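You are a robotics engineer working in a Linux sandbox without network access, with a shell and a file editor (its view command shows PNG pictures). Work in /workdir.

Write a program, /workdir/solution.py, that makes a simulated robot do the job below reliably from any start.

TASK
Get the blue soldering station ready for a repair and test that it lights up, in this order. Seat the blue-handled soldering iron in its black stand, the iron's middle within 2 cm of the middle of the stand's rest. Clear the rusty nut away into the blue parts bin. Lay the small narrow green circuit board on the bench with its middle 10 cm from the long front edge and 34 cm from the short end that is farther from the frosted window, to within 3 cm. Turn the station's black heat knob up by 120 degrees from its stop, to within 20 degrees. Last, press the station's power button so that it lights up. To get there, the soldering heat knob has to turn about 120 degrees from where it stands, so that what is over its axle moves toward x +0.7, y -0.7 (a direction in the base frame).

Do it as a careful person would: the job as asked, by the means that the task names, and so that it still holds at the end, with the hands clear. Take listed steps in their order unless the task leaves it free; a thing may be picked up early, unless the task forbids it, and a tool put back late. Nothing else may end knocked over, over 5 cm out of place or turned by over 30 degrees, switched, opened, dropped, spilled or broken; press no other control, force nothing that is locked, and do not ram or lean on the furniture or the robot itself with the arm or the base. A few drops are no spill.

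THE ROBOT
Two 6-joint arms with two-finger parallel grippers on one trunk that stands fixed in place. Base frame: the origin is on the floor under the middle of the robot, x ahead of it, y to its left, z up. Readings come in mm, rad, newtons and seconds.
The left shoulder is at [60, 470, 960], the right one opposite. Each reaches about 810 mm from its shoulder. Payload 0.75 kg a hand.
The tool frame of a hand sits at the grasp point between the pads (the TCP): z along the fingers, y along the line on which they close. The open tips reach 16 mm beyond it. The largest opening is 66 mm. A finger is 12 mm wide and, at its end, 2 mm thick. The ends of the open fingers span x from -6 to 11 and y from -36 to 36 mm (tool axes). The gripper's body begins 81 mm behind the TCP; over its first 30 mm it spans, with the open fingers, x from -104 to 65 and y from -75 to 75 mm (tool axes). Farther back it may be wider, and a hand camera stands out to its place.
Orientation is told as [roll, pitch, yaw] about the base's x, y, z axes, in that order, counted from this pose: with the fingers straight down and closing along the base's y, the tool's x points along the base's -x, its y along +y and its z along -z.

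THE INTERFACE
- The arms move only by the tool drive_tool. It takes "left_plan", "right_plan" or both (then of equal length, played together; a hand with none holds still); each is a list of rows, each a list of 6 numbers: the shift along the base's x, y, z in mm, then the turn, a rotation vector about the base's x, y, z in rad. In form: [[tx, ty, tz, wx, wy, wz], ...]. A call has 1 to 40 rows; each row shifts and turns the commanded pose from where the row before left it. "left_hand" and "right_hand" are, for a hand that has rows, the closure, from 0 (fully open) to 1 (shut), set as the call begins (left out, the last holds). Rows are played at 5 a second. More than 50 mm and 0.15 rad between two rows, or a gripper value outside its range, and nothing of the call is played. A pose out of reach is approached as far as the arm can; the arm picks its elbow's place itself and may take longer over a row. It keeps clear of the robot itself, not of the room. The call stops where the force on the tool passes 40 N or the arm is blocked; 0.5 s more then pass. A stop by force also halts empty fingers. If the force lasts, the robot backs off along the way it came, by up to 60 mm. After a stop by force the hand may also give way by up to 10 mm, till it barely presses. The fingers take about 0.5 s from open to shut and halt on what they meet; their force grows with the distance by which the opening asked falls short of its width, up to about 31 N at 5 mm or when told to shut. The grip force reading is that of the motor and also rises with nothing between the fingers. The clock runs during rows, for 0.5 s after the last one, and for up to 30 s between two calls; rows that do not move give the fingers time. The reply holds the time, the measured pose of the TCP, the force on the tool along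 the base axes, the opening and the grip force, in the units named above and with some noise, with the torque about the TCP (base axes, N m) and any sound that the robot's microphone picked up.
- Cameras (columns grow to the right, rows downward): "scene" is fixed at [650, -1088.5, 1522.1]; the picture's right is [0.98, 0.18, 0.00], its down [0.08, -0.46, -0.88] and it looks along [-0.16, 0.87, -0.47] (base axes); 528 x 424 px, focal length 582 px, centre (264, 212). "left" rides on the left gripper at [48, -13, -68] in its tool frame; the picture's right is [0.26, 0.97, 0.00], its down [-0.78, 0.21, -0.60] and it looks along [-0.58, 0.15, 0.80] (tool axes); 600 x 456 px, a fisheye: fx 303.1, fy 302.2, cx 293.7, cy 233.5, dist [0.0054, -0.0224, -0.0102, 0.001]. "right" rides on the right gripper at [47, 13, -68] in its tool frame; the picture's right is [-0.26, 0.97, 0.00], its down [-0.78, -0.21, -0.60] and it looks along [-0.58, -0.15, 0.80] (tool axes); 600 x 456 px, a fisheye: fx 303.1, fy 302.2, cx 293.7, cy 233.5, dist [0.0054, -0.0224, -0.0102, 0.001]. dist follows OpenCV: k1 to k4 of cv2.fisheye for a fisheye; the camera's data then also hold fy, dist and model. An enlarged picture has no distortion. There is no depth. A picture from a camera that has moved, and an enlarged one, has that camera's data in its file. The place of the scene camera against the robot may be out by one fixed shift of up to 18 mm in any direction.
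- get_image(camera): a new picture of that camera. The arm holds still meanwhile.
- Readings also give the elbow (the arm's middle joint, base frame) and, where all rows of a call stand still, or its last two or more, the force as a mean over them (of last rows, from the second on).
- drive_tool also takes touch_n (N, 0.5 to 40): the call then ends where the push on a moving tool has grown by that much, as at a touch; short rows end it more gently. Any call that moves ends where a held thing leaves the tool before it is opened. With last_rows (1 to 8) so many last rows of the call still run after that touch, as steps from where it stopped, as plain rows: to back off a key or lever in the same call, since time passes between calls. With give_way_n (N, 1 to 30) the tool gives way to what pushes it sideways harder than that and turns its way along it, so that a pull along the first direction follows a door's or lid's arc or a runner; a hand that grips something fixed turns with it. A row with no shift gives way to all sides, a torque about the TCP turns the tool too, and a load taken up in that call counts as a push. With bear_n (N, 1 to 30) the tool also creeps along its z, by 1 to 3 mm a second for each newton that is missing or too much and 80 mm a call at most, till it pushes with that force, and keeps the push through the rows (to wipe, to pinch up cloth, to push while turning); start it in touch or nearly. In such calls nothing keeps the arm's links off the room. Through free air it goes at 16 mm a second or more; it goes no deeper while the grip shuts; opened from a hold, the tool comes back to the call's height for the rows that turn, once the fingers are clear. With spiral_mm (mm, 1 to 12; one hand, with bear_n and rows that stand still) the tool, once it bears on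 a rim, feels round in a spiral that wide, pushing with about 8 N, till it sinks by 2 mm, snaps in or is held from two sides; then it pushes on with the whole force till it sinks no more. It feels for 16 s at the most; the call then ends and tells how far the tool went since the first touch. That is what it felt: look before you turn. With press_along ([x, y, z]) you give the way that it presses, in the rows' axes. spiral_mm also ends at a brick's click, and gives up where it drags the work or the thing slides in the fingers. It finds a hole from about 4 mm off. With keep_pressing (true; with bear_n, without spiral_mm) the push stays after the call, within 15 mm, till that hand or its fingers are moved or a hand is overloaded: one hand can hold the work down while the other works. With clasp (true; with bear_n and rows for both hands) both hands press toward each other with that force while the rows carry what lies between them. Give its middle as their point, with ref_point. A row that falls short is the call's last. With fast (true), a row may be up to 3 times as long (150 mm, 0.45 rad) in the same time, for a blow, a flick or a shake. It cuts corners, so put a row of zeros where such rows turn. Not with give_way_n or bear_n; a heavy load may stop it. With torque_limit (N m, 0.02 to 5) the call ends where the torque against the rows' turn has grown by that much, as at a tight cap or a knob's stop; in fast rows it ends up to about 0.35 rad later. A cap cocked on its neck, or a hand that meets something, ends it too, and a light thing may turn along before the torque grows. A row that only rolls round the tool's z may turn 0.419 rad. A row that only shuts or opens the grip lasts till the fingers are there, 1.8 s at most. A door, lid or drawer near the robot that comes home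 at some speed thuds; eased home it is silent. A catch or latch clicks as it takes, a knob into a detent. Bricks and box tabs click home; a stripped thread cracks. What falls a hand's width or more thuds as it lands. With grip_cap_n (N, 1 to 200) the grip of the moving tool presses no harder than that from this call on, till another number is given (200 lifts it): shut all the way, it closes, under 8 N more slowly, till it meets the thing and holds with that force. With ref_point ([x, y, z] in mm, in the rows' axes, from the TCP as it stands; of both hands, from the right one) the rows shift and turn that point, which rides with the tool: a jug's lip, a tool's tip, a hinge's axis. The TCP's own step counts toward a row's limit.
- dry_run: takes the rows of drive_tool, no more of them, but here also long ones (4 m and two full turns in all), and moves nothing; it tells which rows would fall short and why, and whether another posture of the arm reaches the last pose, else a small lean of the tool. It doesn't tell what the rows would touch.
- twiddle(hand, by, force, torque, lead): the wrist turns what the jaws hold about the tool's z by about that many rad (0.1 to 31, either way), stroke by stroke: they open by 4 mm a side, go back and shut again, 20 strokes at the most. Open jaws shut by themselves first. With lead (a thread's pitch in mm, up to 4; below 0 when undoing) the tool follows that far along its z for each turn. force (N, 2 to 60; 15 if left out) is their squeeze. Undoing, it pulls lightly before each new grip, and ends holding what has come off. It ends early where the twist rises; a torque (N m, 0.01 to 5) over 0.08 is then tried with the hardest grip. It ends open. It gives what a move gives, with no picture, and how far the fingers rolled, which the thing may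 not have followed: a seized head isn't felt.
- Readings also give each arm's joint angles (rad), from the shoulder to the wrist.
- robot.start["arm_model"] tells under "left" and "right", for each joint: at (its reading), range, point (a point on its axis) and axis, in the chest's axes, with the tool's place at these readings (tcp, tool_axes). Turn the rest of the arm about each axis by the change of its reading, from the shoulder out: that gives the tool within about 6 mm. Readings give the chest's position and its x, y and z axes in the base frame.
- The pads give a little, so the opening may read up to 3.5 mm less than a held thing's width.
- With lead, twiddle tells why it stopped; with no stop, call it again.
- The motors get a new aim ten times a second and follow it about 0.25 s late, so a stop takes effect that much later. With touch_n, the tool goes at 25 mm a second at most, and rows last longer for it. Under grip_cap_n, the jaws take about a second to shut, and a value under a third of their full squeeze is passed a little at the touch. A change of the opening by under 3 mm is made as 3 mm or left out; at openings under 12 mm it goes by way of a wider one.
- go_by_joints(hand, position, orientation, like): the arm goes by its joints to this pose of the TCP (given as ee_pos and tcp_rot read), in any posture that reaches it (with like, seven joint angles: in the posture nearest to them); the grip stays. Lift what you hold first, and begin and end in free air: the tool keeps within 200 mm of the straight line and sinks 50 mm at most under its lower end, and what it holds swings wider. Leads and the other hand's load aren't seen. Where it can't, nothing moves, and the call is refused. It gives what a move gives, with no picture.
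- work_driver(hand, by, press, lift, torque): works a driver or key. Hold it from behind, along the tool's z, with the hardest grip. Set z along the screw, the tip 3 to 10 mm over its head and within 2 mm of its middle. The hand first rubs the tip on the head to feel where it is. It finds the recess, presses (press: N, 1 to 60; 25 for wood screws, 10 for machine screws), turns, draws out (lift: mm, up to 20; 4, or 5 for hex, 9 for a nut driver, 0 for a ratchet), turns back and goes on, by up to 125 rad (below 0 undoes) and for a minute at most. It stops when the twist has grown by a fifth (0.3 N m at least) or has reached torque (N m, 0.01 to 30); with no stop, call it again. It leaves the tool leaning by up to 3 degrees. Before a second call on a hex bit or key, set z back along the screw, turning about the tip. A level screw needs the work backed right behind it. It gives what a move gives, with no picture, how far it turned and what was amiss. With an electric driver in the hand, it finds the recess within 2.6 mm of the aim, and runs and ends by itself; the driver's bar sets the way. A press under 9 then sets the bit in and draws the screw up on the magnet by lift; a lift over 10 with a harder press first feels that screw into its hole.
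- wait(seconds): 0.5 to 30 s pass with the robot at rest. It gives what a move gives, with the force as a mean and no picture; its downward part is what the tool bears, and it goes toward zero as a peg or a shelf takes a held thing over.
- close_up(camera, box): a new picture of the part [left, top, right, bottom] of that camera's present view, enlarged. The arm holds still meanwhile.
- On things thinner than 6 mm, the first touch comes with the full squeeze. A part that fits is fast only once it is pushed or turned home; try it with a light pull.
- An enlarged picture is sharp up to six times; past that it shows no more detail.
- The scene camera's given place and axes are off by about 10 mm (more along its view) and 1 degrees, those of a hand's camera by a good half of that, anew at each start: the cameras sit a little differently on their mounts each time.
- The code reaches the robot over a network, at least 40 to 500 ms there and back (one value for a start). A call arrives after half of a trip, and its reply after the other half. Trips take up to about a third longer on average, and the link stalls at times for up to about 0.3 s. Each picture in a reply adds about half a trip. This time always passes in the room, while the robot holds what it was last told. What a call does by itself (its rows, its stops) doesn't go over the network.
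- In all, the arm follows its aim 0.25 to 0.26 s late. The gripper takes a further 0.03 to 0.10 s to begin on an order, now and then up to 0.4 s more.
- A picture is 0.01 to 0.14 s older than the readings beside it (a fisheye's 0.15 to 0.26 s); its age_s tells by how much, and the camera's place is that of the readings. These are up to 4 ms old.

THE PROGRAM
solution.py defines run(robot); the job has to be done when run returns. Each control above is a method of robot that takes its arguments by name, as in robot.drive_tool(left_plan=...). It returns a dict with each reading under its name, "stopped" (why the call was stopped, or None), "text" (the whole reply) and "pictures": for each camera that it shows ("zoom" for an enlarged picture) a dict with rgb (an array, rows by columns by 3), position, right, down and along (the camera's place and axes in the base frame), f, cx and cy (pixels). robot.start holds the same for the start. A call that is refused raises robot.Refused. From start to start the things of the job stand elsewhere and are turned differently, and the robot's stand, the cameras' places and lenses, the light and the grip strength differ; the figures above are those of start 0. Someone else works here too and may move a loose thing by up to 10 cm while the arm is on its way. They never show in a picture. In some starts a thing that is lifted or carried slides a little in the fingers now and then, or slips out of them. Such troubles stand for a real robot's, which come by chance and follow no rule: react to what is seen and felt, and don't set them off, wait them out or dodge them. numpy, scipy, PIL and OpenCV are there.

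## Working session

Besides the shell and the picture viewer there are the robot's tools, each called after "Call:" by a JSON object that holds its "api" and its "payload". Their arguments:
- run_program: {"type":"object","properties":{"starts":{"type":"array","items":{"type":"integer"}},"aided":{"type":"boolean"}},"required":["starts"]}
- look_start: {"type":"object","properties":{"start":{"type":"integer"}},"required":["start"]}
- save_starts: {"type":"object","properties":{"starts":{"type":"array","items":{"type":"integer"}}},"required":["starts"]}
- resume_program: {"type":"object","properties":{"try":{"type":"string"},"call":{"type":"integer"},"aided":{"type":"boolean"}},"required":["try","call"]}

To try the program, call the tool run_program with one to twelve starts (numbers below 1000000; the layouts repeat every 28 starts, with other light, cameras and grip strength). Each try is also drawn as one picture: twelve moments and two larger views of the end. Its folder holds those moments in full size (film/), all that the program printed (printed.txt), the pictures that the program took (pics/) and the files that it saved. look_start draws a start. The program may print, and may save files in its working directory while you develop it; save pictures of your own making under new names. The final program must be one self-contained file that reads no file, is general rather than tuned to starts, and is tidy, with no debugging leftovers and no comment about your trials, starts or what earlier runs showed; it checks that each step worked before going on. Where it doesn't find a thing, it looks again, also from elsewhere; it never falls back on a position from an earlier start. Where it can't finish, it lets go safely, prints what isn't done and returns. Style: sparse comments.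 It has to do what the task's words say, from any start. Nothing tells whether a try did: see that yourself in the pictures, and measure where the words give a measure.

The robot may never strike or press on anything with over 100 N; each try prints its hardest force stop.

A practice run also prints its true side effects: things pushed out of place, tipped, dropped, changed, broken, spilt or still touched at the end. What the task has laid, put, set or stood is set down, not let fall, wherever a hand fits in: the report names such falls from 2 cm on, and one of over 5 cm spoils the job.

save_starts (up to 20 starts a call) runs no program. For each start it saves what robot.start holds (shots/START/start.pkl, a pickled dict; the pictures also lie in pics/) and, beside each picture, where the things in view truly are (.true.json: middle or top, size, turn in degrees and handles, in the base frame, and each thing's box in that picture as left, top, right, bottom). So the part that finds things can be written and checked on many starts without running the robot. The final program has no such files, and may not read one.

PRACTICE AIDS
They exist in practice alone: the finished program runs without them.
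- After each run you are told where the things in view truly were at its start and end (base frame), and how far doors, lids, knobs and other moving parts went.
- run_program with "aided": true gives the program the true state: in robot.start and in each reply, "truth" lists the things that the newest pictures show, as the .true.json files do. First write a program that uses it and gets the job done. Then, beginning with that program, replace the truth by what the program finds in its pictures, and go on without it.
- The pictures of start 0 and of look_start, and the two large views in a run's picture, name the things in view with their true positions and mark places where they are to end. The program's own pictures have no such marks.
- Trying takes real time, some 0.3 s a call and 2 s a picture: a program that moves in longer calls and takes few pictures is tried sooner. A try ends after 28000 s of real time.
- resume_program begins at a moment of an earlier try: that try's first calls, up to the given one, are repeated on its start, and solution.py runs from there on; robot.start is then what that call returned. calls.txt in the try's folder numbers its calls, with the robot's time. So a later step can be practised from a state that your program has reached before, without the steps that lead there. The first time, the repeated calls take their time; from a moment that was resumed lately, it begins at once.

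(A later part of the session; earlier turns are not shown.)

```bash
cd /workdir; cat src/a_kin.py src/b_view.py; cat dev/t.sh dev/wrap.py dev/seq.py dev/pics.py
```

```text
"""Ready the soldering station: iron into its stand, nut into the bin, board to its place, heat up, power on."""
import copy
import functools
import itertools

import cv2
import numpy as np
from scipy.optimize import least_squares
from scipy.sparse.csgraph import connected_components
from scipy.spatial import cKDTree
from scipy.spatial.transform import Rotation

TOP = 900.0
UP = np.array([0.0, 0.0, 1.0])


class Trouble(Exception):
    pass


def unit(v):
    return np.asarray(v, float) / np.linalg.norm(v)


def degrees(first, last, step):
    return np.radians(np.arange(first, last + step / 2, step))


def bearing(v):
    return np.arctan2(v[1], v[0])


def turn(axis, angle):
    return Rotation.from_rotvec(unit(axis) * angle).as_matrix()


def rotvec(R):
    return Rotation.from_matrix(R).as_rotvec()


def rx(a):
    c, s = np.cos(a), np.sin(a)
    return np.array([[1, 0, 0], [0, c, -s], [0, s, c]])


def ry(a):
    c, s = np.cos(a), np.sin(a)
    return np.array([[c, 0, s], [0, 1, 0], [-s, 0, c]])


def rz(a):
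    c, s = np.cos(a), np.sin(a)
    return np.array([[c, -s, 0], [s, c, 0], [0, 0, 1]])


# ---------------------------------------------------------------- kinematics

DOWN = np.diag([-1.0, 1.0, -1.0])
SHOULDER = {"left": np.array([60, 470, 960.0]), "right": np.array([60, -470, 960.0])}
UPPER, KINK, FORE, HAND = np.hypot(60, 300), np.arctan2(60, 300), 300.0, 199.8


def hand_rot(heading, tilt=0.0):
    return rz(heading) @ ry(-tilt) @ DOWN


def chain(side, q):
    """Elbow, wrist, TCP and tool axes."""
    elbow = SHOULDER[side] + rz(q[0]) @ ry(q[1] + KINK) @ [0, 0, UPPER]
    fore = rz(q[0]) @ ry(q[1] + q[2] - np.pi / 2)
    wrist = elbow + fore[:, 0] * FORE
    R = fore @ rx(q[3]) @ ry(q[4]) @ rx(q[5]) @ ry(np.pi / 2)
    return elbow, wrist, wrist + R[:, 2] * HAND, R


def fk(side, q):
    return chain(side, q)[2:]


def ik(side, p, R):
    w = p - R[:, 2] * HAND - SHOULDER[side]
    cos = (w @ w - UPPER**2 - FORE**2) / (2 * UPPER * FORE)
    if cos >= 1:
        return None
    bend, q0 = np.arccos(cos), np.arctan2(w[1], w[0])
    q1 = np.arctan2(np.hypot(w[0], w[1]), w[2]) - np.arctan2(FORE * np.sin(bend), UPPER + FORE * cos) - KINK
    M = (rz(q0) @ ry(q1 + bend + KINK - np.pi / 2)).T @ R @ ry(-np.pi / 2)
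    return np.array([q0, q1, bend + KINK, np.arctan2(M[1, 0], -M[2, 0]),
                     np.arccos(np.clip(M[0, 0], -1, 1)), np.arctan2(M[0, 1], M[0, 2])])


def nearest(side, p, R):
    """Joint angles for this pose, drawn in toward the shoulder if the arm is too short."""
    w = p - R[:, 2] * HAND - SHOULDER[side]
    return ik(side, p - w * max(0, 1 - (UPPER + FORE - 3) / np.linalg.norm(w)), R)


def read_pose(side, reply):
    R = Rotation.from_euler("xyz", reply[side + "_tcp_rot"]).as_matrix() @ DOWN
    return np.array(reply[side + "_ee_pos"], float), R


# ---------------------------------------------------------------- cameras

# Cross-sections of a finger in the tool frame: z, x from, x to, y from, y to (y counted from the pad).
FINGER = np.array([[16, -0.4, 9.5, 0, 1.5], [-32, -17, 18.5, 4.2, 23.4], [-52, -27, 27.5, 6, 26], [-70, -27, 27, 7.5, 26]])
FINGERTIP = np.array([[15.1, 14.5, -14], [9.5, 0.2, 16], [-0.4, 0, 16], [-10.6, 2.6, -14]])
MAP_ORIGIN, MAP_SIZE = np.array([120.0, -620.0]), (800, 900)


def blur(image, sigma):
    return cv2.GaussianBlur(np.asarray(image, np.float32), (0, 0), sigma)


def morph(mask, op, size):
    kernel = cv2.getStructuringElement(cv2.MORPH_ELLIPSE, (size, size))
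    return cv2.morphologyEx(mask.astype(np.uint8), op, kernel) > 0


def wire(corners, n=5):
    """Points along all lines between the corners, since a fisheye bends them."""
    return np.concatenate([np.linspace(a, b, n) for a, b in itertools.combinations(np.asarray(corners, float), 2)])


class Camera:
    """A hand's fisheye: its lens, its place on the hand and the colour in which it sees the bench."""

    def __init__(self, picture, tool):
        self.f = np.array([picture["f"], picture["fy"]])
        self.centre = np.array([picture["cx"], picture["cy"]])
        self.angle = np.linspace(0, 1.45, 300)
        self.radius = self.angle * np.polyval([*picture["dist"][::-1], 1], self.angle**2)
        height, width = picture["rgb"].shape[:2]
        grid = np.dstack(np.meshgrid(np.arange(width), np.arange(height)))
        self.disc = np.linalg.norm((grid - self.centre) / self.f, axis=2) < 1.02
        axes = Rotation.from_matrix(np.c_[picture["right"], picture["down"], picture["along"]]).as_matrix()
        self.p, self.R = tool[1].T @ (picture["position"] - tool[0]), tool[1].T @ axes
        self.tint = None

    def pixel(self, X):
        r = np.hypot(X[..., 0], X[..., 1]) + 1e-9
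        scale = np.interp(np.arctan2(r, X[..., 2]), self.angle, self.radius, right=4) / r
        return self.centre + self.f * X[..., :2] * scale[..., None]

    def ray(self, pixel):
        xy = (pixel - self.centre) / self.f
        r = np.linalg.norm(xy, axis=-1, keepdims=True) + 1e-9
        angle = np.interp(r, self.radius, self.angle)
        return np.concatenate([np.sin(angle) * xy / r, np.cos(angle)], -1)

    def calibrate(self, images, gap):
        """Fit the mount to the open fingers, the only thing that is dark in all the images."""
        light = np.max([blur(image.max(2), 0.7) for image in images], 0)
        level = (np.percentile(light[100:330, 100:500], 10) + np.median(light[100:200, 200:400])) / 2
        dark = np.zeros(light.shape, np.uint8)
        dark[40:330, 60:540] = morph(light < level, cv2.MORPH_OPEN, 3)[40:330, 60:540]
        contours = sorted(cv2.findContours(dark, cv2.RETR_EXTERNAL, cv2.CHAIN_APPROX_NONE)[0], key=cv2.contourArea)[-2:]
        tips = []
        for contour, s in zip(sorted((c[:, 0] for c in contours), key=lambda c: c[:, 0].mean()), (-1, 1)):
            apex = contour[np.argmax(contour @ [-s, -0.9])]
            model = (FINGERTIP + [0, gap / 2, 0]) * [1, s, 1]
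            model = np.array([np.interp(np.linspace(0, 3, 10), range(4), axis) for axis in model.T]).T
            tips.append((contour[np.linalg.norm(contour - apex, axis=1) < 62], model))

        def mount(x):
            return self.p + x[:3], Rotation.from_rotvec(x[3:] / 100).as_matrix() @ self.R

        def misfit(x):
            p, R = mount(x)
            out = []
            for seen, model in tips:
                line = self.pixel((model - p) @ R)
                step, off = np.diff(line, axis=0), seen[:, None] - line[:-1]
                off = off - np.clip((off * step).sum(-1) / (step**2).sum(-1), 0, 1)[..., None] * step
                signed = np.linalg.norm(off, axis=-1) * np.sign(off[..., 0] * step[:, 1] - off[..., 1] * step[:, 0])
                out.append(signed[np.arange(len(seen)), np.abs(signed).argmin(1)])
            return np.concatenate(out + [x[:3] * 0.6, x[3:] * 3])

        fit = least_squares(misfit, least_squares(misfit, np.zeros(6)).x, loss="soft_l1")
        if len(tips) < 2 or np.median(np.abs(fit.fun)) > 1:
            return False
        self.p, self.R = mount(fit.x)
        return True

    def learn_tint(self, images):
        rgb = np.concatenate([blur(image, 1.5)[self.disc][::7] for image in images]) + 2
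        rgb = rgb[rgb[:, 1] > 0.6 * np.percentile(rgb[:, 1], 90)]
        chroma = np.log(rgb[:, [0, 2]] / rgb[:, [1]])
        warmth = chroma[:, 0] - chroma[:, 1]
        self.tint = np.median(chroma[warmth > np.percentile(warmth, 75)], 0)
        for _ in range(5):
            self.tint = np.median(chroma[np.linalg.norm(chroma - self.tint, axis=1) < 0.08], 0)

    def fingers(self, gap):
        mask = np.zeros(self.disc.shape, np.uint8)
        for s, k in itertools.product((-1, 1), range(len(FINGER) - 1)):
            corners = [(x, s * (gap / 2 + y), c[0]) for c in FINGER[k:k + 2] for x in c[1:3] for y in c[3:5]]
            outline = cv2.convexHull(self.pixel((wire(corners) - self.p) @ self.R).astype(np.int32))
            cv2.fillConvexPoly(mask, outline, 1)
        return morph(mask, cv2.MORPH_DILATE, 9)


def offset_doubt(side, q, angle, shift):
    """Covariance of joint offsets that turn the hand by about that angle, yet shift the TCP only that far."""
    J = np.array([(fk(side, q + e)[0] - fk(side, q)[0]) / 1e-5 for e in np.eye(6) * 1e-5]).T
    return np.linalg.inv(np.eye(6) / angle**2 + J.T @ J / shift**2)


class View:
    """A picture with its colours told relative to the bench's wood, and the pose it was taken from."""

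    def __init__(self, side, camera, image, q, gap, offset):
        self.side, self.camera, self.image, self.q, self.gap = side, camera, image, q, gap
        rgb = blur(image, 0.8) + 2
        self.red, self.blue = np.moveaxis(np.log(rgb[..., [0, 2]] / rgb[..., [1]]) - camera.tint, 2, 0).astype(np.float32)
        woody = (np.abs(blur(self.red, 1.5)) < 0.09) & (np.abs(blur(self.blue, 1.5)) < 0.11) & camera.disc
        fingers = camera.fingers(gap)
        sample = rgb[..., 1][woody & ~fingers]
        self.light = np.log(rgb[..., 1] / (np.median(sample) if len(sample) > 2000 else 150))
        self.wood = woody & (self.light > -0.6)
        self.seen = camera.disc & ~(fingers & ~morph(self.wood, cv2.MORPH_OPEN, 5))
        self.colours = colours(self)
        self.place(offset)

    def pose(self, offset):
        p, R = fk(self.side, self.q + offset)
        return p + R @ self.camera.p, R @ self.camera.R

    def place(self, offset):
        self.offset = offset
        self.p, self.R = self.pose(offset)

    def pixel(self, X):
        return self.camera.pixel((X - self.p) @ self.R)

    def sample(self, image, X):
        """Values of the image where the points X appear; zero outside the picture."""
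        px = np.rint(self.pixel(X)).astype(int)
        x, y = px[..., 0], px[..., 1]
        inside = (x >= 0) & (y >= 0) & (x < image.shape[1]) & (y < image.shape[0])
        return image[y * inside, x * inside] * inside

    def grain(self):
        """The wood's grain seen from above at 1 mm a pixel, and how well each pixel is seen."""
        axes = [MAP_ORIGIN[i] + np.arange(1.5, MAP_SIZE[i], 4) for i in (0, 1)]
        X = np.dstack(np.meshgrid(*axes, [TOP]))
        px = cv2.resize(self.pixel(X).astype(np.float32), MAP_SIZE)
        footprint = ((X - self.p) ** 2).sum(-1) / (self.p[2] - TOP) / self.camera.f[0]
        footprint = cv2.resize(footprint.astype(np.float32), MAP_SIZE)
        thin = self.light < cv2.morphologyEx(self.light, cv2.MORPH_CLOSE, np.ones((7, 7))) - 0.35
        clean = morph(self.wood & self.seen & ~thin, cv2.MORPH_ERODE, 7).astype(np.uint8)
        mask = (cv2.remap(clean, px, None, cv2.INTER_NEAREST) * (footprint < 3)).astype(np.float32)
        flat = cv2.remap(self.light, px, None, cv2.INTER_LINEAR) * mask
        fine, coarse = (blur(flat, s) / (blur(mask, s) + 1e-4) for s in (1, 4))
        return np.clip((fine - coarse) * mask, -0.05, 0.05), mask / np.maximum(footprint, 0.7) ** 2


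def match_grain(first, second, reach, half=20):
    """Patches of the first grain found again in the second: places in both, and the weight of the match."""
    shared = cv2.blur(((first[1] > 0) & (second[1] > 0)).astype(np.float32), (2 * half + 1,) * 2)
    m, found = half + reach + 1, []
    for y, x in np.argwhere(shared[m:-m:half, m:-m:half] > 0.55) * half + m:
        score = cv2.matchTemplate(second[0][y - m:y + m + 1, x - m:x + m + 1],
                                  first[0][y - half:y + half + 1, x - half:x + half + 1], cv2.TM_CCOEFF_NORMED)
        _, best, _, (i, j) = cv2.minMaxLoc(score[1:-1, 1:-1])
        n = score[j:j + 3, i:i + 3].astype(float)
        twist = (n[2, 2] + n[0, 0] - n[0, 2] - n[2, 0]) / 4
        sharp = -np.array([[n[1, 2] + n[1, 0] - 2 * best, twist], [twist, n[2, 1] + n[0, 1] - 2 * best]])
        if best > 0.4 and n.max() <= best and np.linalg.det(sharp) > 1e-5:
            shift = np.clip(np.linalg.solve(sharp, [n[1, 2] - n[1, 0], n[2, 1] - n[0, 1]]) / 2, -1, 1) + [i - reach, j - reach]
            weight = np.linalg.cholesky(sharp * 6 / (1.05 - best)).T
            found.append([*(MAP_ORIGIN + [x, y]), *(MAP_ORIGIN + [x, y] + shift), *weight.ravel()])
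    found = np.reshape(found, (-1, 8))
    return found[:, :2], found[:, 2:4], found[:, 4:].reshape(-1, 2, 2)


def align(views, cov, reaches, bench=None):
    """Find the joint offsets at which the views' grain agrees, with each other or with the bench's map.

    Returns their covariance and the share of patches that agree."""
    prior = np.concatenate([view.offset for view in views])
    x, info = prior.copy(), np.linalg.inv(cov)

    def rays(view, xy):
        return (np.c_[xy, np.full(len(xy), TOP)] - view.p) @ view.R

    def land(pose, ray):
        ray = ray @ pose[1].T
        return pose[0][:2] + ray[:, :2] * (TOP - pose[0][2]) / ray[:, 2:]

    def misfit(x):
        poses = [view.pose(offset) for view, offset in zip(views, x.reshape(-1, 6))]
        out = []
        for a, b, ray_a, ray_b, weight in links:
            gap = land(poses[a], ray_a) - (land(poses[b], ray_b) if b is not None else ray_b)
            scale = np.mean([(views[k].p[2] - TOP) / (poses[k][0][2] - TOP) for k in (a, b) if k is not None])
            out.append(np.einsum("nij,nj->ni", weight, gap) * scale)
        return np.concatenate(out)

    for reach in reaches:
        grains, links = [view.grain() for view in views], []
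        for a, view in enumerate(views):
            for b in [None] if bench else range(a):
                here, there, weight = match_grain(grains[a], bench or grains[b], reach)
                links.append((a, b, rays(view, here), there if bench else rays(views[b], there), weight))
        if sum(len(link[2]) for link in links) < 8:
            return cov, 0.0
        for spread in np.geomspace(reach / 2, max(reach / 12, 0.8), 8):
            r = misfit(x)
            J = np.array([(misfit(x + e) - r).ravel() / 1e-5 for e in np.eye(len(x)) * 1e-5]).T
            trust = np.repeat(1 / (1 + (r**2).sum(1) / spread**2) ** 2, 2) / spread**2
            H = J.T @ (J * trust[:, None]) + info
            x = x - np.linalg.solve(H, J.T @ (trust * r.ravel()) + info @ (x - prior))
        for view, offset in zip(views, x.reshape(-1, 6)):
            view.place(offset)
    return np.linalg.inv(H), np.mean(np.linalg.norm(misfit(x), axis=1) < 1.2)


def merge_grain(views):
    grains = [view.grain() for view in views]
    weight = sum(w for _, w in grains)
    return sum(g * w for g, w in grains) / (weight + 1e-6), weight
#!/bin/bash
# t.sh RUN FROM TO [exclude]: trace with repeated TRUTH lines left out and only changed things shown
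/workdir/dev/tr.sh $1 $2 $3 "${4:-move|locate|gap }" | python3 -c "
import sys,re
last={}
for l in sys.stdin:
    if ' TRUTH ' in l:
        o=[]
        for n,v in re.findall(r'(iron|stand|nut|board) (\[[^\]]*\] *-?\d*)',l):
            if last.get(n)!=v: o.append(n+' '+v)
            last[n]=v
        if o: print(l.split()[0],'T',*o)
    else: print(l.rstrip().replace('array','').replace('True','T'))
"


# ===== practice wrapper (not part of the final program)
import pickle as _pk, time as _time, traceback as _tb
np.set_printoptions(precision=1, suppress=True, linewidth=200)
_WATCH=('soldering iron','iron stand','rusty nut','green circuit board')
class _Proxy:
    def __init__(s, robot): s.r=robot; s.start=robot.start; s.Refused=robot.Refused; s.log=[('start',{},s.strip(robot.start))]
    def strip(s,o):
        o=dict(o); o['pictures']={k:{a:b for a,b in p.items() if a!='rgb'} for k,p in o.get('pictures',{}).items()}; return o
    def __getattr__(s,name):
        def call(**k):
            try: o=getattr(s.r,name)(**k)
            except s.Refused as e:
                s.log.append((name,k,{'refused':str(e)})); print('REFUSED',name,e); raise
            s.log.append((name,k,s.strip(o)))
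            if 'truth' in o and name=='get_image': print(len(s.log)-1,'TRUTH',*[f"{t['name'][-12:]} {t.get('centre') or t.get('top')} {t.get('yaw','')} {t.get('foot_top_z','')}" for t in o['truth'] if t['name'] in _WATCH])
            if o.get('stopped'): print(len(s.log)-1,'STOP',o['stopped'][:200],[o.get(h+'_force') for h in ('left','right')])
            return o
        return call
_P=[None]
def _n(): return len(_P[0].log)-1
def _hook(cls,name,after,before=lambda *a,**k:None):
    f=getattr(cls,name)
    def g(*a,**k):
        b=before(*a,**k); r=f(*a,**k); after(r,b,*a,**k); return r
    setattr(cls,name,g)
_hook(Workplace,'locate',lambda r,b,s,arm,view:print(_n(),'locate',arm.side,r,'jump',arm.pose[0]-b[0],np.degrees(rotvec(arm.pose[1]@b[1].T))),lambda s,arm,view:arm.pose)
def _f(r,b,s,shape,*a):
    t=s.things.get(shape)
    print(_n(),'find',NAMES[shape],r,*(((t.p-s.corner)@s.axes,'yaw %.0f q %.2f seen %.2f'%(np.degrees(np.arctan2(t.R[1,0],t.R[0,0]))+45,t.quality,t.seen),'moved',None if b is None else (t.p-b.p)@s.axes) if t else ()))
_hook(Workplace,'find',_f,lambda s,shape,*a:s.things.get(shape))
def _fo(r,b,s,path,*a,**k):
    print(_n(),'  move',s.side,len(path),'calls',_n()-b,'at',s.pose[0].round(),'err',s.pose[0]-fk(s.side,path[-1])[0],'F',np.round(_P[0].log[-1][2].get(s.side+'_force',0)),'gap %.1f'%s.gap,r or '')
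_hook(Arm,'follow',_fo,lambda *a,**k:_n())
_hook(Arm,'set_gap',lambda r,b,s,gap,**k:print(_n(),'  gap',gap,'->',s.gap,s.squeeze))
def _st(r,b,s,arm,*poses,**k): pass
def _way(name):
    def a(w,b,s,*x,**k):
        if w and not _depth: print(_n(),name,'cost %.1f gap %d'%(w.cost,w.gap),'z',w.R[:,2]@s.axes*10,'x',w.R[:,0]@s.axes*10)
    f=getattr(Job,name)
    def g(s,*x,**k):
        _depth.append(1)
        try: w=f(s,*x,**k)
        finally: _depth.pop()
        a(w,None,s); return w
    setattr(Job,name,g)
_depth=[]
for _name in [n for n in vars(Job) if n.endswith('_way')]: _way(_name)
_hook(Job,'iron_offset',lambda r,b,s,*a:print(_n(),'iron_offset',(s.things[IRON].p-s.things[STAND].p)@s.things[STAND].R,'strayed %.0f'%s.strayed(s.things[STAND]),s.things.get(IRON) and ('q %.2f'%s.things[IRON].quality,'dir',s.things[IRON].R[:,0]@s.things[STAND].R*10)))
_hook(Workplace,'check_load',lambda r,b,s,arm,view:print(_n(),'load',NAMES[b.shape],'was',b.p,'now',arm.load.p,'turn',np.degrees(rotvec(arm.load.R@b.R.T)),'q %.2f'%arm.load.quality,'KEPT' if arm.load is b else ''),lambda s,arm,view:arm.load)
_hook(Job,'pointer',lambda r,b,s,*a:print(_n(),'pointer',r and np.degrees(r)))
_hook(Job,'lit',lambda r,b,s,*a:print(_n(),'lit',r))
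_run=run
def run(robot):
    p=_P[0]=_Proxy(robot); t=_time.time()
    try: _run(p)
    except Exception: print(_tb.format_exc())
    print('calls',len(p.log),'real',round(_time.time()-t),'cpu',round(_time.process_time()))
    _pk.dump(p.log,open('log.pkl','wb'))
_hook(Job,'shows_nut',lambda r,b,s,*a:print(_n(),'shows_nut',r))
for _name in ('make_room','seat_iron','bin_nut','lay_board','turn_knob','switch_on','keep_iron','slide','hunt','set_down','move_aside','free_lead'):
    _hook(Job if hasattr(Job,_name) else Workplace,_name,lambda *a,**k:None,lambda *a,_name=_name,**k:print(_n(),'#####',_name,*[NAMES[x] for x in a if isinstance(x,Shape)]))
import sys,glob,re,pickle,numpy as np
for d in [d for a in sys.argv[1:] for d in sorted(glob.glob(f'/workdir/runs/{a}'),key=lambda d:(d.split('_')[0],int(d.split('start')[1])))]:
    out=[];T={}
    for l in open(d+'/trace.txt'):
        if 'TRUTH' in l:
            for n,v,y in re.findall(r'(iron|stand) \[([^\]]*)\] (-?[\d.]+)',l.replace('iron stand','stand')): T[n]=(np.array(eval(v)),float(y))
        m=re.search(r'##### (free_lead|bin_nut|lay_board|turn_knob|switch_on|slide iron|set_down|seat_iron)',l)
        if m: out.append({'free_lead':'FL','bin_nut':'|N','lay_board':'|B','turn_knob':'|K','switch_on':'|S','slide iron':'drag','set_down':'sd','seat_iron':'|I'}[m[1]])
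        if 'iron_offset' in l:
            m=re.search(r'iron_offset \[([^\]]*)\]',l); b=np.linalg.norm([float(x) for x in m[1].split()]) if m else -1
            if len(T)==2:
                o=T['iron'][0]-T['stand'][0]; yaw=(T['iron'][1]-T['stand'][1])%180-90
                out.append(f'{np.linalg.norm(o):.0f}({b:.0f})z{o[2]:.0f}'+(f'y{yaw:.0f}' if abs(yaw)>5 else ''))
            else: out.append(f'({b:.0f})')
    print(d.split('/')[-1].replace('start',''),*out)
import sys,glob,pickle,os; sys.path.insert(0,'/workdir/dev')
import mont
def pics(run):
    L=pickle.load(open(f'/workdir/runs/{run}/log.pkl','rb')); fs=sorted(f for f in glob.glob(f'/workdir/runs/{run}/pics/*.png') if '/000' not in f)
    return dict(zip([i for i,l in enumerate(L) if i and l[2].get('pictures')],fs)),L
if __name__=='__main__':
    ims=[];lab=[]
    for a in sys.argv[1:]:
        if '_' in a: P,_=pics(a); r=a.split('start')[1]
        else: k=int(a); k=sorted(P)[k] if k<0 else k; ims.append(P[k]); lab.append(f'{r}:{k}')
    mont.mont(ims,min(len(ims),3) if len(ims)<7 else 4,'/workdir/dev/a.png',float(os.environ.get('SC',0.85 if len(ims)<7 else 0.7)),lab)
```

Call:
{"api": "run_program", "payload": {"starts": [1,4,5,7,9,12,13,14,23,25,26], "aided": true}}

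```text
start 1: the program ran to its end; ended at 349 s after 154 calls; force stops 0; side effects: none; picture: runs/019_start1/film.png
truly, at the start (base frame, mm): soldering iron middle [604.0, -278.0, 911.0], turned -45.0 degrees; iron stand top [404.0, -146.0, 931.0], turned -8.0 degrees; rusty nut middle [407.0, 53.0, 906.0], turned -155.0 degrees; salvage bin middle [589.0, 167.0, 962.0], turned 128.0 degrees; green circuit board middle [321.0, -13.0, 903.0], turned 45.0 degrees; soldering heat knob middle [671.0, -73.0, 926.0], turned to 0.0 degrees (shut 0.0, open 240.0); soldering station power button middle [632.0, -27.0, 926.0], slid to -0.0 (shut 0.0, open 2.0); soldering iron stand middle [408.0, -117.0, 924.0], turned -8.0 degrees; soldering iron lead middle [529.0, -125.0, 907.0]
truly, at the end (base frame, mm): soldering iron middle [402.0, -160.0, 936.0], turned -98.0 degrees; iron stand top [404.0, -147.0, 931.0], turned -8.0 degrees; rusty nut middle [622.0, 135.0, 910.0], turned 73.0 degrees; salvage bin middle [587.0, 165.0, 963.0], turned 127.0 degrees; green circuit board middle [571.0, -222.0, 903.0], turned 45.0 degrees; soldering heat knob middle [675.0, -73.0, 926.0], turned to 123.2 degrees (shut 0.0, open 240.0); soldering station power button middle [636.0, -28.0, 926.0], slid to -0.0 (shut 0.0, open 2.0); soldering iron stand middle [408.0, -117.0, 924.0], turned -8.0 degrees
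truly, parts that move: soldering heat knob turns from 0 (shut) to 240 (open) degrees: 0 at the start, 0 to 123.2 on the way, 123.2 at the end; soldering station power button slides from 0 (shut) to 2 (open) mm: -0 at the start, -0 to 1.5 on the way, -0 at the end; left test bench drawer slides from 0 (shut) to 415 (open) mm: 0 at the start, 0 to 0 on the way, 0 at the end

start 4: the program ran to its end; ended at 331 s after 142 calls; force stops 0; side effects: none; picture: runs/019_start4/film.png
truly, at the start (base frame, mm): soldering iron middle [620.0, -302.0, 911.0], turned -44.0 degrees; iron stand top [436.0, -192.0, 931.0], turned -31.0 degrees; rusty nut middle [396.0, -40.0, 906.0], turned -173.0 degrees; salvage bin middle [566.0, 113.0, 962.0], turned 135.0 degrees; green circuit board middle [339.0, -93.0, 903.0], turned 45.0 degrees; soldering heat knob middle [635.0, -109.0, 926.0], turned to 0.0 degrees (shut 0.0, open 240.0); soldering station power button middle [597.0, -62.0, 926.0], slid to -0.0 (shut 0.0, open 2.0); soldering iron stand middle [452.0, -166.0, 924.0], turned -31.0 degrees; soldering iron lead middle [459.0, -88.0, 917.0]
truly, at the end (base frame, mm): soldering iron middle [433.0, -202.0, 937.0], turned -117.0 degrees; iron stand top [436.0, -192.0, 931.0], turned -31.0 degrees; rusty nut middle [603.0, 75.0, 914.0], turned 43.0 degrees; salvage bin middle [566.0, 113.0, 963.0], turned 135.0 degrees; green circuit board middle [538.0, -258.0, 903.0], turned 45.0 degrees; soldering heat knob middle [636.0, -109.0, 926.0], turned to 122.0 degrees (shut 0.0, open 240.0); soldering station power button middle [598.0, -63.0, 926.0], slid to -0.0 (shut 0.0, open 2.0); soldering iron stand middle [452.0, -166.0, 924.0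], turned -31.0 degrees
truly, parts that move: soldering heat knob turns from 0 (shut) to 240 (open) degrees: 0 at the start, 0 to 122 on the way, 122 at the end; soldering station power button slides from 0 (shut) to 2 (open) mm: -0 at the start, -0 to 0.6 on the way, -0 at the end

start 5: the program ran to its end; ended at 376 s after 169 calls; force stops 4, the hardest at 40 N; side effects: solder station tipped; salvage bin tipped; rusty nut on the floor; soldering iron on the floor; salvage bin was pushed out of place; picture: runs/019_start5/film.png
truly, at the start (base frame, mm): soldering iron middle [533.0, -244.0, 911.0], turned -45.0 degrees; iron stand top [394.0, -109.0, 931.0], turned -55.0 degrees; rusty nut middle [449.0, 28.0, 906.0], turned -42.0 degrees; salvage bin middle [566.0, 113.0, 962.0], turned 135.0 degrees; green circuit board middle [317.0, -91.0, 903.0], turned 45.0 degrees; soldering heat knob middle [635.0, -108.0, 926.0], turned to 0.0 degrees (shut 0.0, open 240.0); soldering station power button middle [597.0, -62.0, 926.0], slid to -0.0 (shut 0.0, open 2.0)
truly, at the end (base frame, mm): iron stand top [394.0, -109.0, 931.0], turned -55.0 degrees; rusty nut middle [-1232.0, 793.0, 10.0], turned 170.0 degrees; salvage bin middle [319.0, 174.0, 73.0], turned 118.0 degrees; green circuit board middle [317.0, -91.0, 903.0], turned 45.0 degrees; soldering iron stand middle [419.0, -92.0, 924.0], turned -55.0 degrees; soldering station cord middle [652.0, 228.0, 927.0]; soldering station middle [550.0, 289.0, 792.0], turned -136.0 degrees
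truly, parts that move: soldering heat knob turns from 0 (shut) to 240 (open) degrees: 0 at the start, 0 to 0 on the way, 0 at the end; soldering station power button slides from 0 (shut) to 2 (open) mm: -0 at the start, -0 to -0 on the way, -0 at the end
Stopped: the iron cannot be reached. Not done: nut in the bin, circuit board in its place, heat knob turned up, station switched on.

start 7: the program ran to its end; ended at 328 s after 142 calls; force stops 0; side effects: none; picture: runs/019_start7/film.png
truly, at the start (base frame, mm): soldering iron middle [490.0, -297.0, 911.0], turned -45.0 degrees; iron stand top [321.0, -200.0, 931.0], turned 54.0 degrees; rusty nut middle [364.0, -45.0, 906.0], turned -112.0 degrees; salvage bin middle [530.0, 78.0, 962.0], turned 135.0 degrees; green circuit board middle [282.0, -46.0, 903.0], turned 45.0 degrees; soldering heat knob middle [600.0, -144.0, 926.0], turned to 0.0 degrees (shut 0.0, open 240.0); soldering station power button middle [562.0, -98.0, 926.0], slid to -0.0 (shut 0.0, open 2.0); soldering iron stand middle [297.0, -182.0, 924.0], turned 54.0 degrees; soldering iron lead middle [455.0, -174.0, 909.0]
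truly, at the end (base frame, mm): soldering iron middle [331.0, -209.0, 936.0], turned -37.0 degrees; iron stand top [321.0, -201.0, 931.0], turned 54.0 degrees; rusty nut middle [568.0, 46.0, 910.0], turned 40.0 degrees; salvage bin middle [530.0, 78.0, 963.0], turned 135.0 degrees; green circuit board middle [502.0, -292.0, 903.0], turned 45.0 degrees; soldering heat knob middle [600.0, -144.0, 926.0], turned to 117.2 degrees (shut 0.0, open 240.0); soldering station power button middle [561.0, -97.0, 926.0], slid to -0.0 (shut 0.0, open 2.0); soldering iron stand middle [297.0, -183.0, 924.0], turned 54.0 degrees; soldering iron lead middle [365.0, -116.0, 928.0]
truly, parts that move: soldering heat knob turns from 0 (shut) to 240 (open) degrees: 0 at the start, 0 to 117.2 on the way, 117.2 at the end; soldering station power button slides from 0 (shut) to 2 (open) mm: -0 at the start, -0 to 1.3 on the way, -0 at the end; left test bench drawer slides from 0 (shut) to 415 (open) mm: 0 at the start, 0 to 0 on the way, 0 at the end

start 9: the program ran to its end; ended at 282 s after 122 calls; force stops 0; side effects: none; picture: runs/019_start9/film.png
truly, at the start (base frame, mm): soldering iron middle [666.0, -244.0, 911.0], turned -45.0 degrees; iron stand top [388.0, -196.0, 931.0], turned -29.0 degrees; rusty nut middle [392.0, -62.0, 906.0], turned 122.0 degrees; salvage bin middle [566.0, 113.0, 962.0], turned 135.0 degrees; green circuit board middle [311.0, -35.0, 903.0], turned 45.0 degrees; soldering heat knob middle [635.0, -108.0, 926.0], turned to 0.0 degrees (shut 0.0, open 240.0); soldering station power button middle [597.0, -62.0, 926.0], slid to -0.0 (shut 0.0, open 2.0); soldering iron stand middle [403.0, -170.0, 924.0],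 turned -29.0 degrees
truly, at the end (base frame, mm): soldering iron middle [468.0, -42.0, 968.0], turned -125.0 degrees; iron stand top [388.0, -197.0, 931.0], turned -29.0 degrees; rusty nut middle [603.0, 81.0, 910.0], turned -88.0 degrees; salvage bin middle [584.0, 129.0, 962.0], turned 138.0 degrees; green circuit board middle [311.0, -35.0, 903.0], turned 47.0 degrees; soldering heat knob middle [635.0, -108.0, 926.0], turned to 0.0 degrees (shut 0.0, open 240.0); soldering station power button middle [597.0, -62.0, 926.0], slid to -0.0 (shut 0.0, open 2.0); soldering iron stand middle [402.0, -171.0, 924.0], turned -29.0 degrees
truly, parts that move: soldering heat knob turns from 0 (shut) to 240 (open) degrees: 0 at the start, 0 to 0 on the way, 0 at the end; soldering station power button slides from 0 (shut) to 2 (open) mm: -0 at the start, -0 to -0 on the way, -0 at the end
Stopped: the iron is not in sight. Not done: nut in the bin, circuit board in its place, heat knob turned up, station switched on.

start 12: the program ran to its end; ended at 367 s after 167 calls; force stops 3, the hardest at 40 N; side effects: none; picture: runs/019_start12/film.png
truly, at the start (base frame, mm): soldering iron middle [626.0, -374.0, 911.0], turned -44.0 degrees; iron stand top [529.0, -154.0, 931.0], turned -39.0 degrees; rusty nut middle [422.0, -21.0, 906.0], turned 1.0 degrees; salvage bin middle [607.0, 135.0, 962.0], turned 142.0 degrees; green circuit board middle [361.0, -60.0, 903.0], turned 45.0 degrees; soldering heat knob middle [706.0, -108.0, 926.0], turned to 0.0 degrees (shut 0.0, open 240.0); soldering station power button middle [668.0, -62.0, 926.0], slid to -0.0 (shut 0.0, open 2.0)
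truly, at the end (base frame, mm): soldering iron middle [527.0, -159.0, 942.0], turned -127.0 degrees; iron stand top [529.0, -155.0, 931.0], turned -39.0 degrees; rusty nut middle [639.0, 110.0, 910.0], turned -37.0 degrees; salvage bin middle [606.0, 133.0, 963.0], turned 141.0 degrees; green circuit board middle [606.0, -260.0, 903.0], turned 29.0 degrees; soldering heat knob middle [705.0, -108.0, 926.0], turned to 115.5 degrees (shut 0.0, open 240.0); soldering station power button middle [667.0, -61.0, 926.0], slid to -0.0 (shut 0.0, open 2.0); soldering iron stand middle [548.0, -131.0, 924.0], turned -39.0 degrees
truly, parts that move: soldering heat knob turns from 0 (shut) to 240 (open) degrees: 0 at the start, 0 to 115.5 on the way, 115.5 at the end; soldering station power button slides from 0 (shut) to 2 (open) mm: -0 at the start, -0 to 1.5 on the way, -0 at the end; left test bench drawer slides from 0 (shut) to 415 (open) mm: 0 at the start, 0 to 0 on the way, 0 at the end

start 13: the program ran to its end; ended at 490 s after 195 calls; force stops 0; side effects: none; picture: runs/019_start13/film.png
truly, at the start (base frame, mm): soldering iron middle [585.0, -314.0, 911.0], turned -45.0 degrees; iron stand top [513.0, -73.0, 931.0], turned 11.0 degrees; rusty nut middle [299.0, -26.0, 906.0], turned 44.0 degrees; salvage bin middle [601.0, 148.0, 962.0], turned 135.0 degrees; green circuit board middle [407.0, 16.0, 903.0], turned 45.0 degrees; soldering heat knob middle [671.0, -73.0, 926.0], turned to 0.0 degrees (shut 0.0, open 240.0); soldering station power button middle [632.0, -27.0, 926.0], slid to -0.0 (shut 0.0, open 2.0)
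truly, at the end (base frame, mm): soldering iron middle [521.0, -79.0, 944.0], turned -69.0 degrees; iron stand top [519.0, -93.0, 931.0], turned 8.0 degrees; rusty nut middle [638.0, 115.0, 910.0], turned 164.0 degrees; salvage bin middle [601.0, 148.0, 963.0], turned 135.0 degrees; green circuit board middle [572.0, -225.0, 903.0], turned 60.0 degrees; soldering heat knob middle [670.0, -73.0, 926.0], turned to 116.1 degrees (shut 0.0, open 240.0)
truly, parts that move: soldering heat knob turns from 0 (shut) to 240 (open) degrees: 0 at the start, 0 to 116.1 on the way, 116.1 at the end; soldering station power button slides from 0 (shut) to 2 (open) mm: -0 at the start, -0 to 1.5 on the way, -0 at the end; left test bench drawer slides from 0 (shut) to 415 (open) mm: 0 at the start, 0 to 0 on the way, 0 at the end

start 14: the program ran to its end; ended at 332 s after 140 calls; force stops 0; side effects: none; picture: runs/019_start14/film.png
truly, at the start (base frame, mm): soldering iron middle [563.0, -388.0, 911.0], turned -45.0 degrees; iron stand top [416.0, -136.0, 931.0], turned -60.0 degrees; rusty nut middle [395.0, -45.0, 906.0], turned 89.0 degrees; salvage bin middle [539.0, 126.0, 962.0], turned -37.0 degrees; green circuit board middle [327.0, -14.0, 903.0], turned 45.0 degrees; soldering heat knob middle [635.0, -109.0, 926.0], turned to 0.0 degrees (shut 0.0, open 240.0); soldering station power button middle [597.0, -62.0, 926.0], slid to -0.0 (shut 0.0, open 2.0); soldering iron stand middle [442.0, -121.0, 924.0], turned -60.0 degrees; soldering iron lead middle [470.0, -164.0, 904.0]
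truly, at the end (base frame, mm): soldering iron middle [405.0, -142.0, 936.0], turned -151.0 degrees; iron stand top [416.0, -136.0, 931.0], turned -60.0 degrees; rusty nut middle [571.0, 98.0, 910.0], turned 117.0 degrees; salvage bin middle [539.0, 126.0, 963.0], turned -37.0 degrees; green circuit board middle [537.0, -259.0, 903.0], turned 45.0 degrees; soldering heat knob middle [635.0, -109.0, 926.0], turned to 114.2 degrees (shut 0.0, open 240.0); soldering station power button middle [597.0, -62.0, 926.0], slid to -0.0 (shut 0.0, open 2.0); soldering iron stand middle [442.0, -121.0, 924.0], turned -60.0 degrees; soldering iron lead middle [481.0, -82.0, 923.0]
truly, parts that move: soldering heat knob turns from 0 (shut) to 240 (open) degrees: 0 at the start, 0 to 114.2 on the way, 114.2 at the end; soldering station power button slides from 0 (shut) to 2 (open) mm: -0 at the start, -0 to 0.6 on the way, -0 at the end

start 23: the program ran to its end; ended at 403 s after 169 calls; force stops 0; side effects: none; picture: runs/019_start23/film.png
truly, at the start (base frame, mm): soldering iron middle [524.0, -340.0, 911.0], turned -45.0 degrees; iron stand top [378.0, -207.0, 931.0], turned 60.0 degrees; rusty nut middle [374.0, -80.0, 906.0], turned -136.0 degrees; salvage bin middle [495.0, 102.0, 962.0], turned 136.0 degrees; green circuit board middle [418.0, -86.0, 903.0], turned 45.0 degrees; soldering heat knob middle [600.0, -144.0, 926.0], turned to 0.0 degrees (shut 0.0, open 240.0); soldering station power button middle [562.0, -98.0, 926.0], slid to -0.0 (shut 0.0, open 2.0); soldering iron stand middle [352.0, -192.0, 924.0], turned 60.0 degrees; soldering iron lead middle [461.0, -139.0, 907.0]
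truly, at the end (base frame, mm): soldering iron middle [398.0, -208.0, 936.0], turned -30.0 degrees; iron stand top [387.0, -202.0, 931.0], turned 59.0 degrees; rusty nut middle [530.0, 70.0, 910.0], turned 17.0 degrees; salvage bin middle [495.0, 102.0, 963.0], turned 136.0 degrees; green circuit board middle [504.0, -294.0, 903.0], turned 60.0 degrees; soldering heat knob middle [599.0, -144.0, 926.0], turned to 118.0 degrees (shut 0.0, open 240.0); soldering station power button middle [561.0, -98.0, 926.0], slid to -0.0 (shut 0.0, open 2.0); soldering iron stand middle [361.0, -186.0, 924.0], turned 59.0 degrees; soldering iron lead middle [396.0, -96.0, 910.0]
truly, parts that move: soldering heat knob turns from 0 (shut) to 240 (open) degrees: 0 at the start, 0 to 118 on the way, 118 at the end; soldering station power button slides from 0 (shut) to 2 (open) mm: -0 at the start, -0 to 1.3 on the way, -0 at the end

start 25: the program ran to its end; ended at 354 s after 143 calls; force stops 0; side effects: none; picture: runs/019_start25/film.png
truly, at the start (base frame, mm): soldering iron middle [526.0, -350.0, 911.0], turned -45.0 degrees; iron stand top [402.0, -152.0, 931.0], turned -51.0 degrees; rusty nut middle [421.0, 15.0, 906.0], turned -59.0 degrees; salvage bin middle [564.0, 146.0, 962.0], turned 130.0 degrees; green circuit board middle [352.0, 28.0, 903.0], turned 45.0 degrees; soldering heat knob middle [635.0, -109.0, 926.0], turned to 0.0 degrees (shut 0.0, open 240.0); soldering station power button middle [597.0, -62.0, 926.0], slid to -0.0 (shut 0.0, open 2.0); soldering iron stand middle [426.0, -133.0, 924.0], turned -51.0 degrees; soldering iron lead middle [471.0, -134.0, 903.0]
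truly, at the end (base frame, mm): soldering iron middle [394.0, -159.0, 936.0], turned -139.0 degrees; iron stand top [402.0, -152.0, 931.0], turned -51.0 degrees; rusty nut middle [590.0, 114.0, 910.0], turned -118.0 degrees; salvage bin middle [562.0, 145.0, 963.0], turned 130.0 degrees; green circuit board middle [537.0, -258.0, 903.0], turned 45.0 degrees; soldering heat knob middle [636.0, -109.0, 926.0], turned to 117.4 degrees (shut 0.0, open 240.0); soldering station power button middle [597.0, -63.0, 926.0], slid to -0.0 (shut 0.0, open 2.0); soldering iron stand middle [425.0, -133.0, 924.0], turned -51.0 degrees
truly, parts that move: soldering heat knob turns from 0 (shut) to 240 (open) degrees: 0 at the start, 0 to 117.4 on the way, 117.4 at the end; soldering station power button slides from 0 (shut) to 2 (open) mm: -0 at the start, -0 to 0.8 on the way, -0 at the end

start 26: the program ran to its end; ended at 366 s after 148 calls; force stops 0; side effects: none; picture: runs/019_start26/film.png
truly, at the start (base frame, mm): soldering iron middle [572.0, -284.0, 911.0], turned -43.0 degrees; iron stand top [449.0, -166.0, 931.0], turned -45.0 degrees; rusty nut middle [457.0, -40.0, 906.0], turned -91.0 degrees; salvage bin middle [572.0, 73.0, 962.0], turned -41.0 degrees; green circuit board middle [399.0, -101.0, 903.0], turned 45.0 degrees; soldering heat knob middle [671.0, -144.0, 926.0], turned to 0.0 degrees (shut 0.0, open 240.0); soldering station power button middle [632.0, -98.0, 926.0], slid to -0.0 (shut 0.0, open 2.0); soldering iron stand middle [470.0, -145.0, 924.0], turned -45.0 degrees; soldering iron lead middle [506.0, -77.0, 955.0]
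truly, at the end (base frame, mm): soldering iron middle [442.0, -175.0, 936.0], turned -133.0 degrees; iron stand top [449.0, -166.0, 931.0], turned -45.0 degrees; rusty nut middle [613.0, 44.0, 910.0], turned -123.0 degrees; salvage bin middle [571.0, 72.0, 963.0], turned -41.0 degrees; green circuit board middle [571.0, -295.0, 903.0], turned 44.0 degrees; soldering heat knob middle [673.0, -147.0, 926.0], turned to 116.6 degrees (shut 0.0, open 240.0); soldering station power button middle [634.0, -101.0, 926.0], slid to -0.0 (shut 0.0, open 2.0); soldering iron stand middle [470.0, -145.0, 924.0], turned -45.0 degrees
truly, parts that move: soldering heat knob turns from 0 (shut) to 240 (open) degrees: 0 at the start, 0 to 116.6 on the way, 116.6 at the end; soldering station power button slides from 0 (shut) to 2 (open) mm: -0 at the start, -0 to 0.8 on the way, -0 at the end
```

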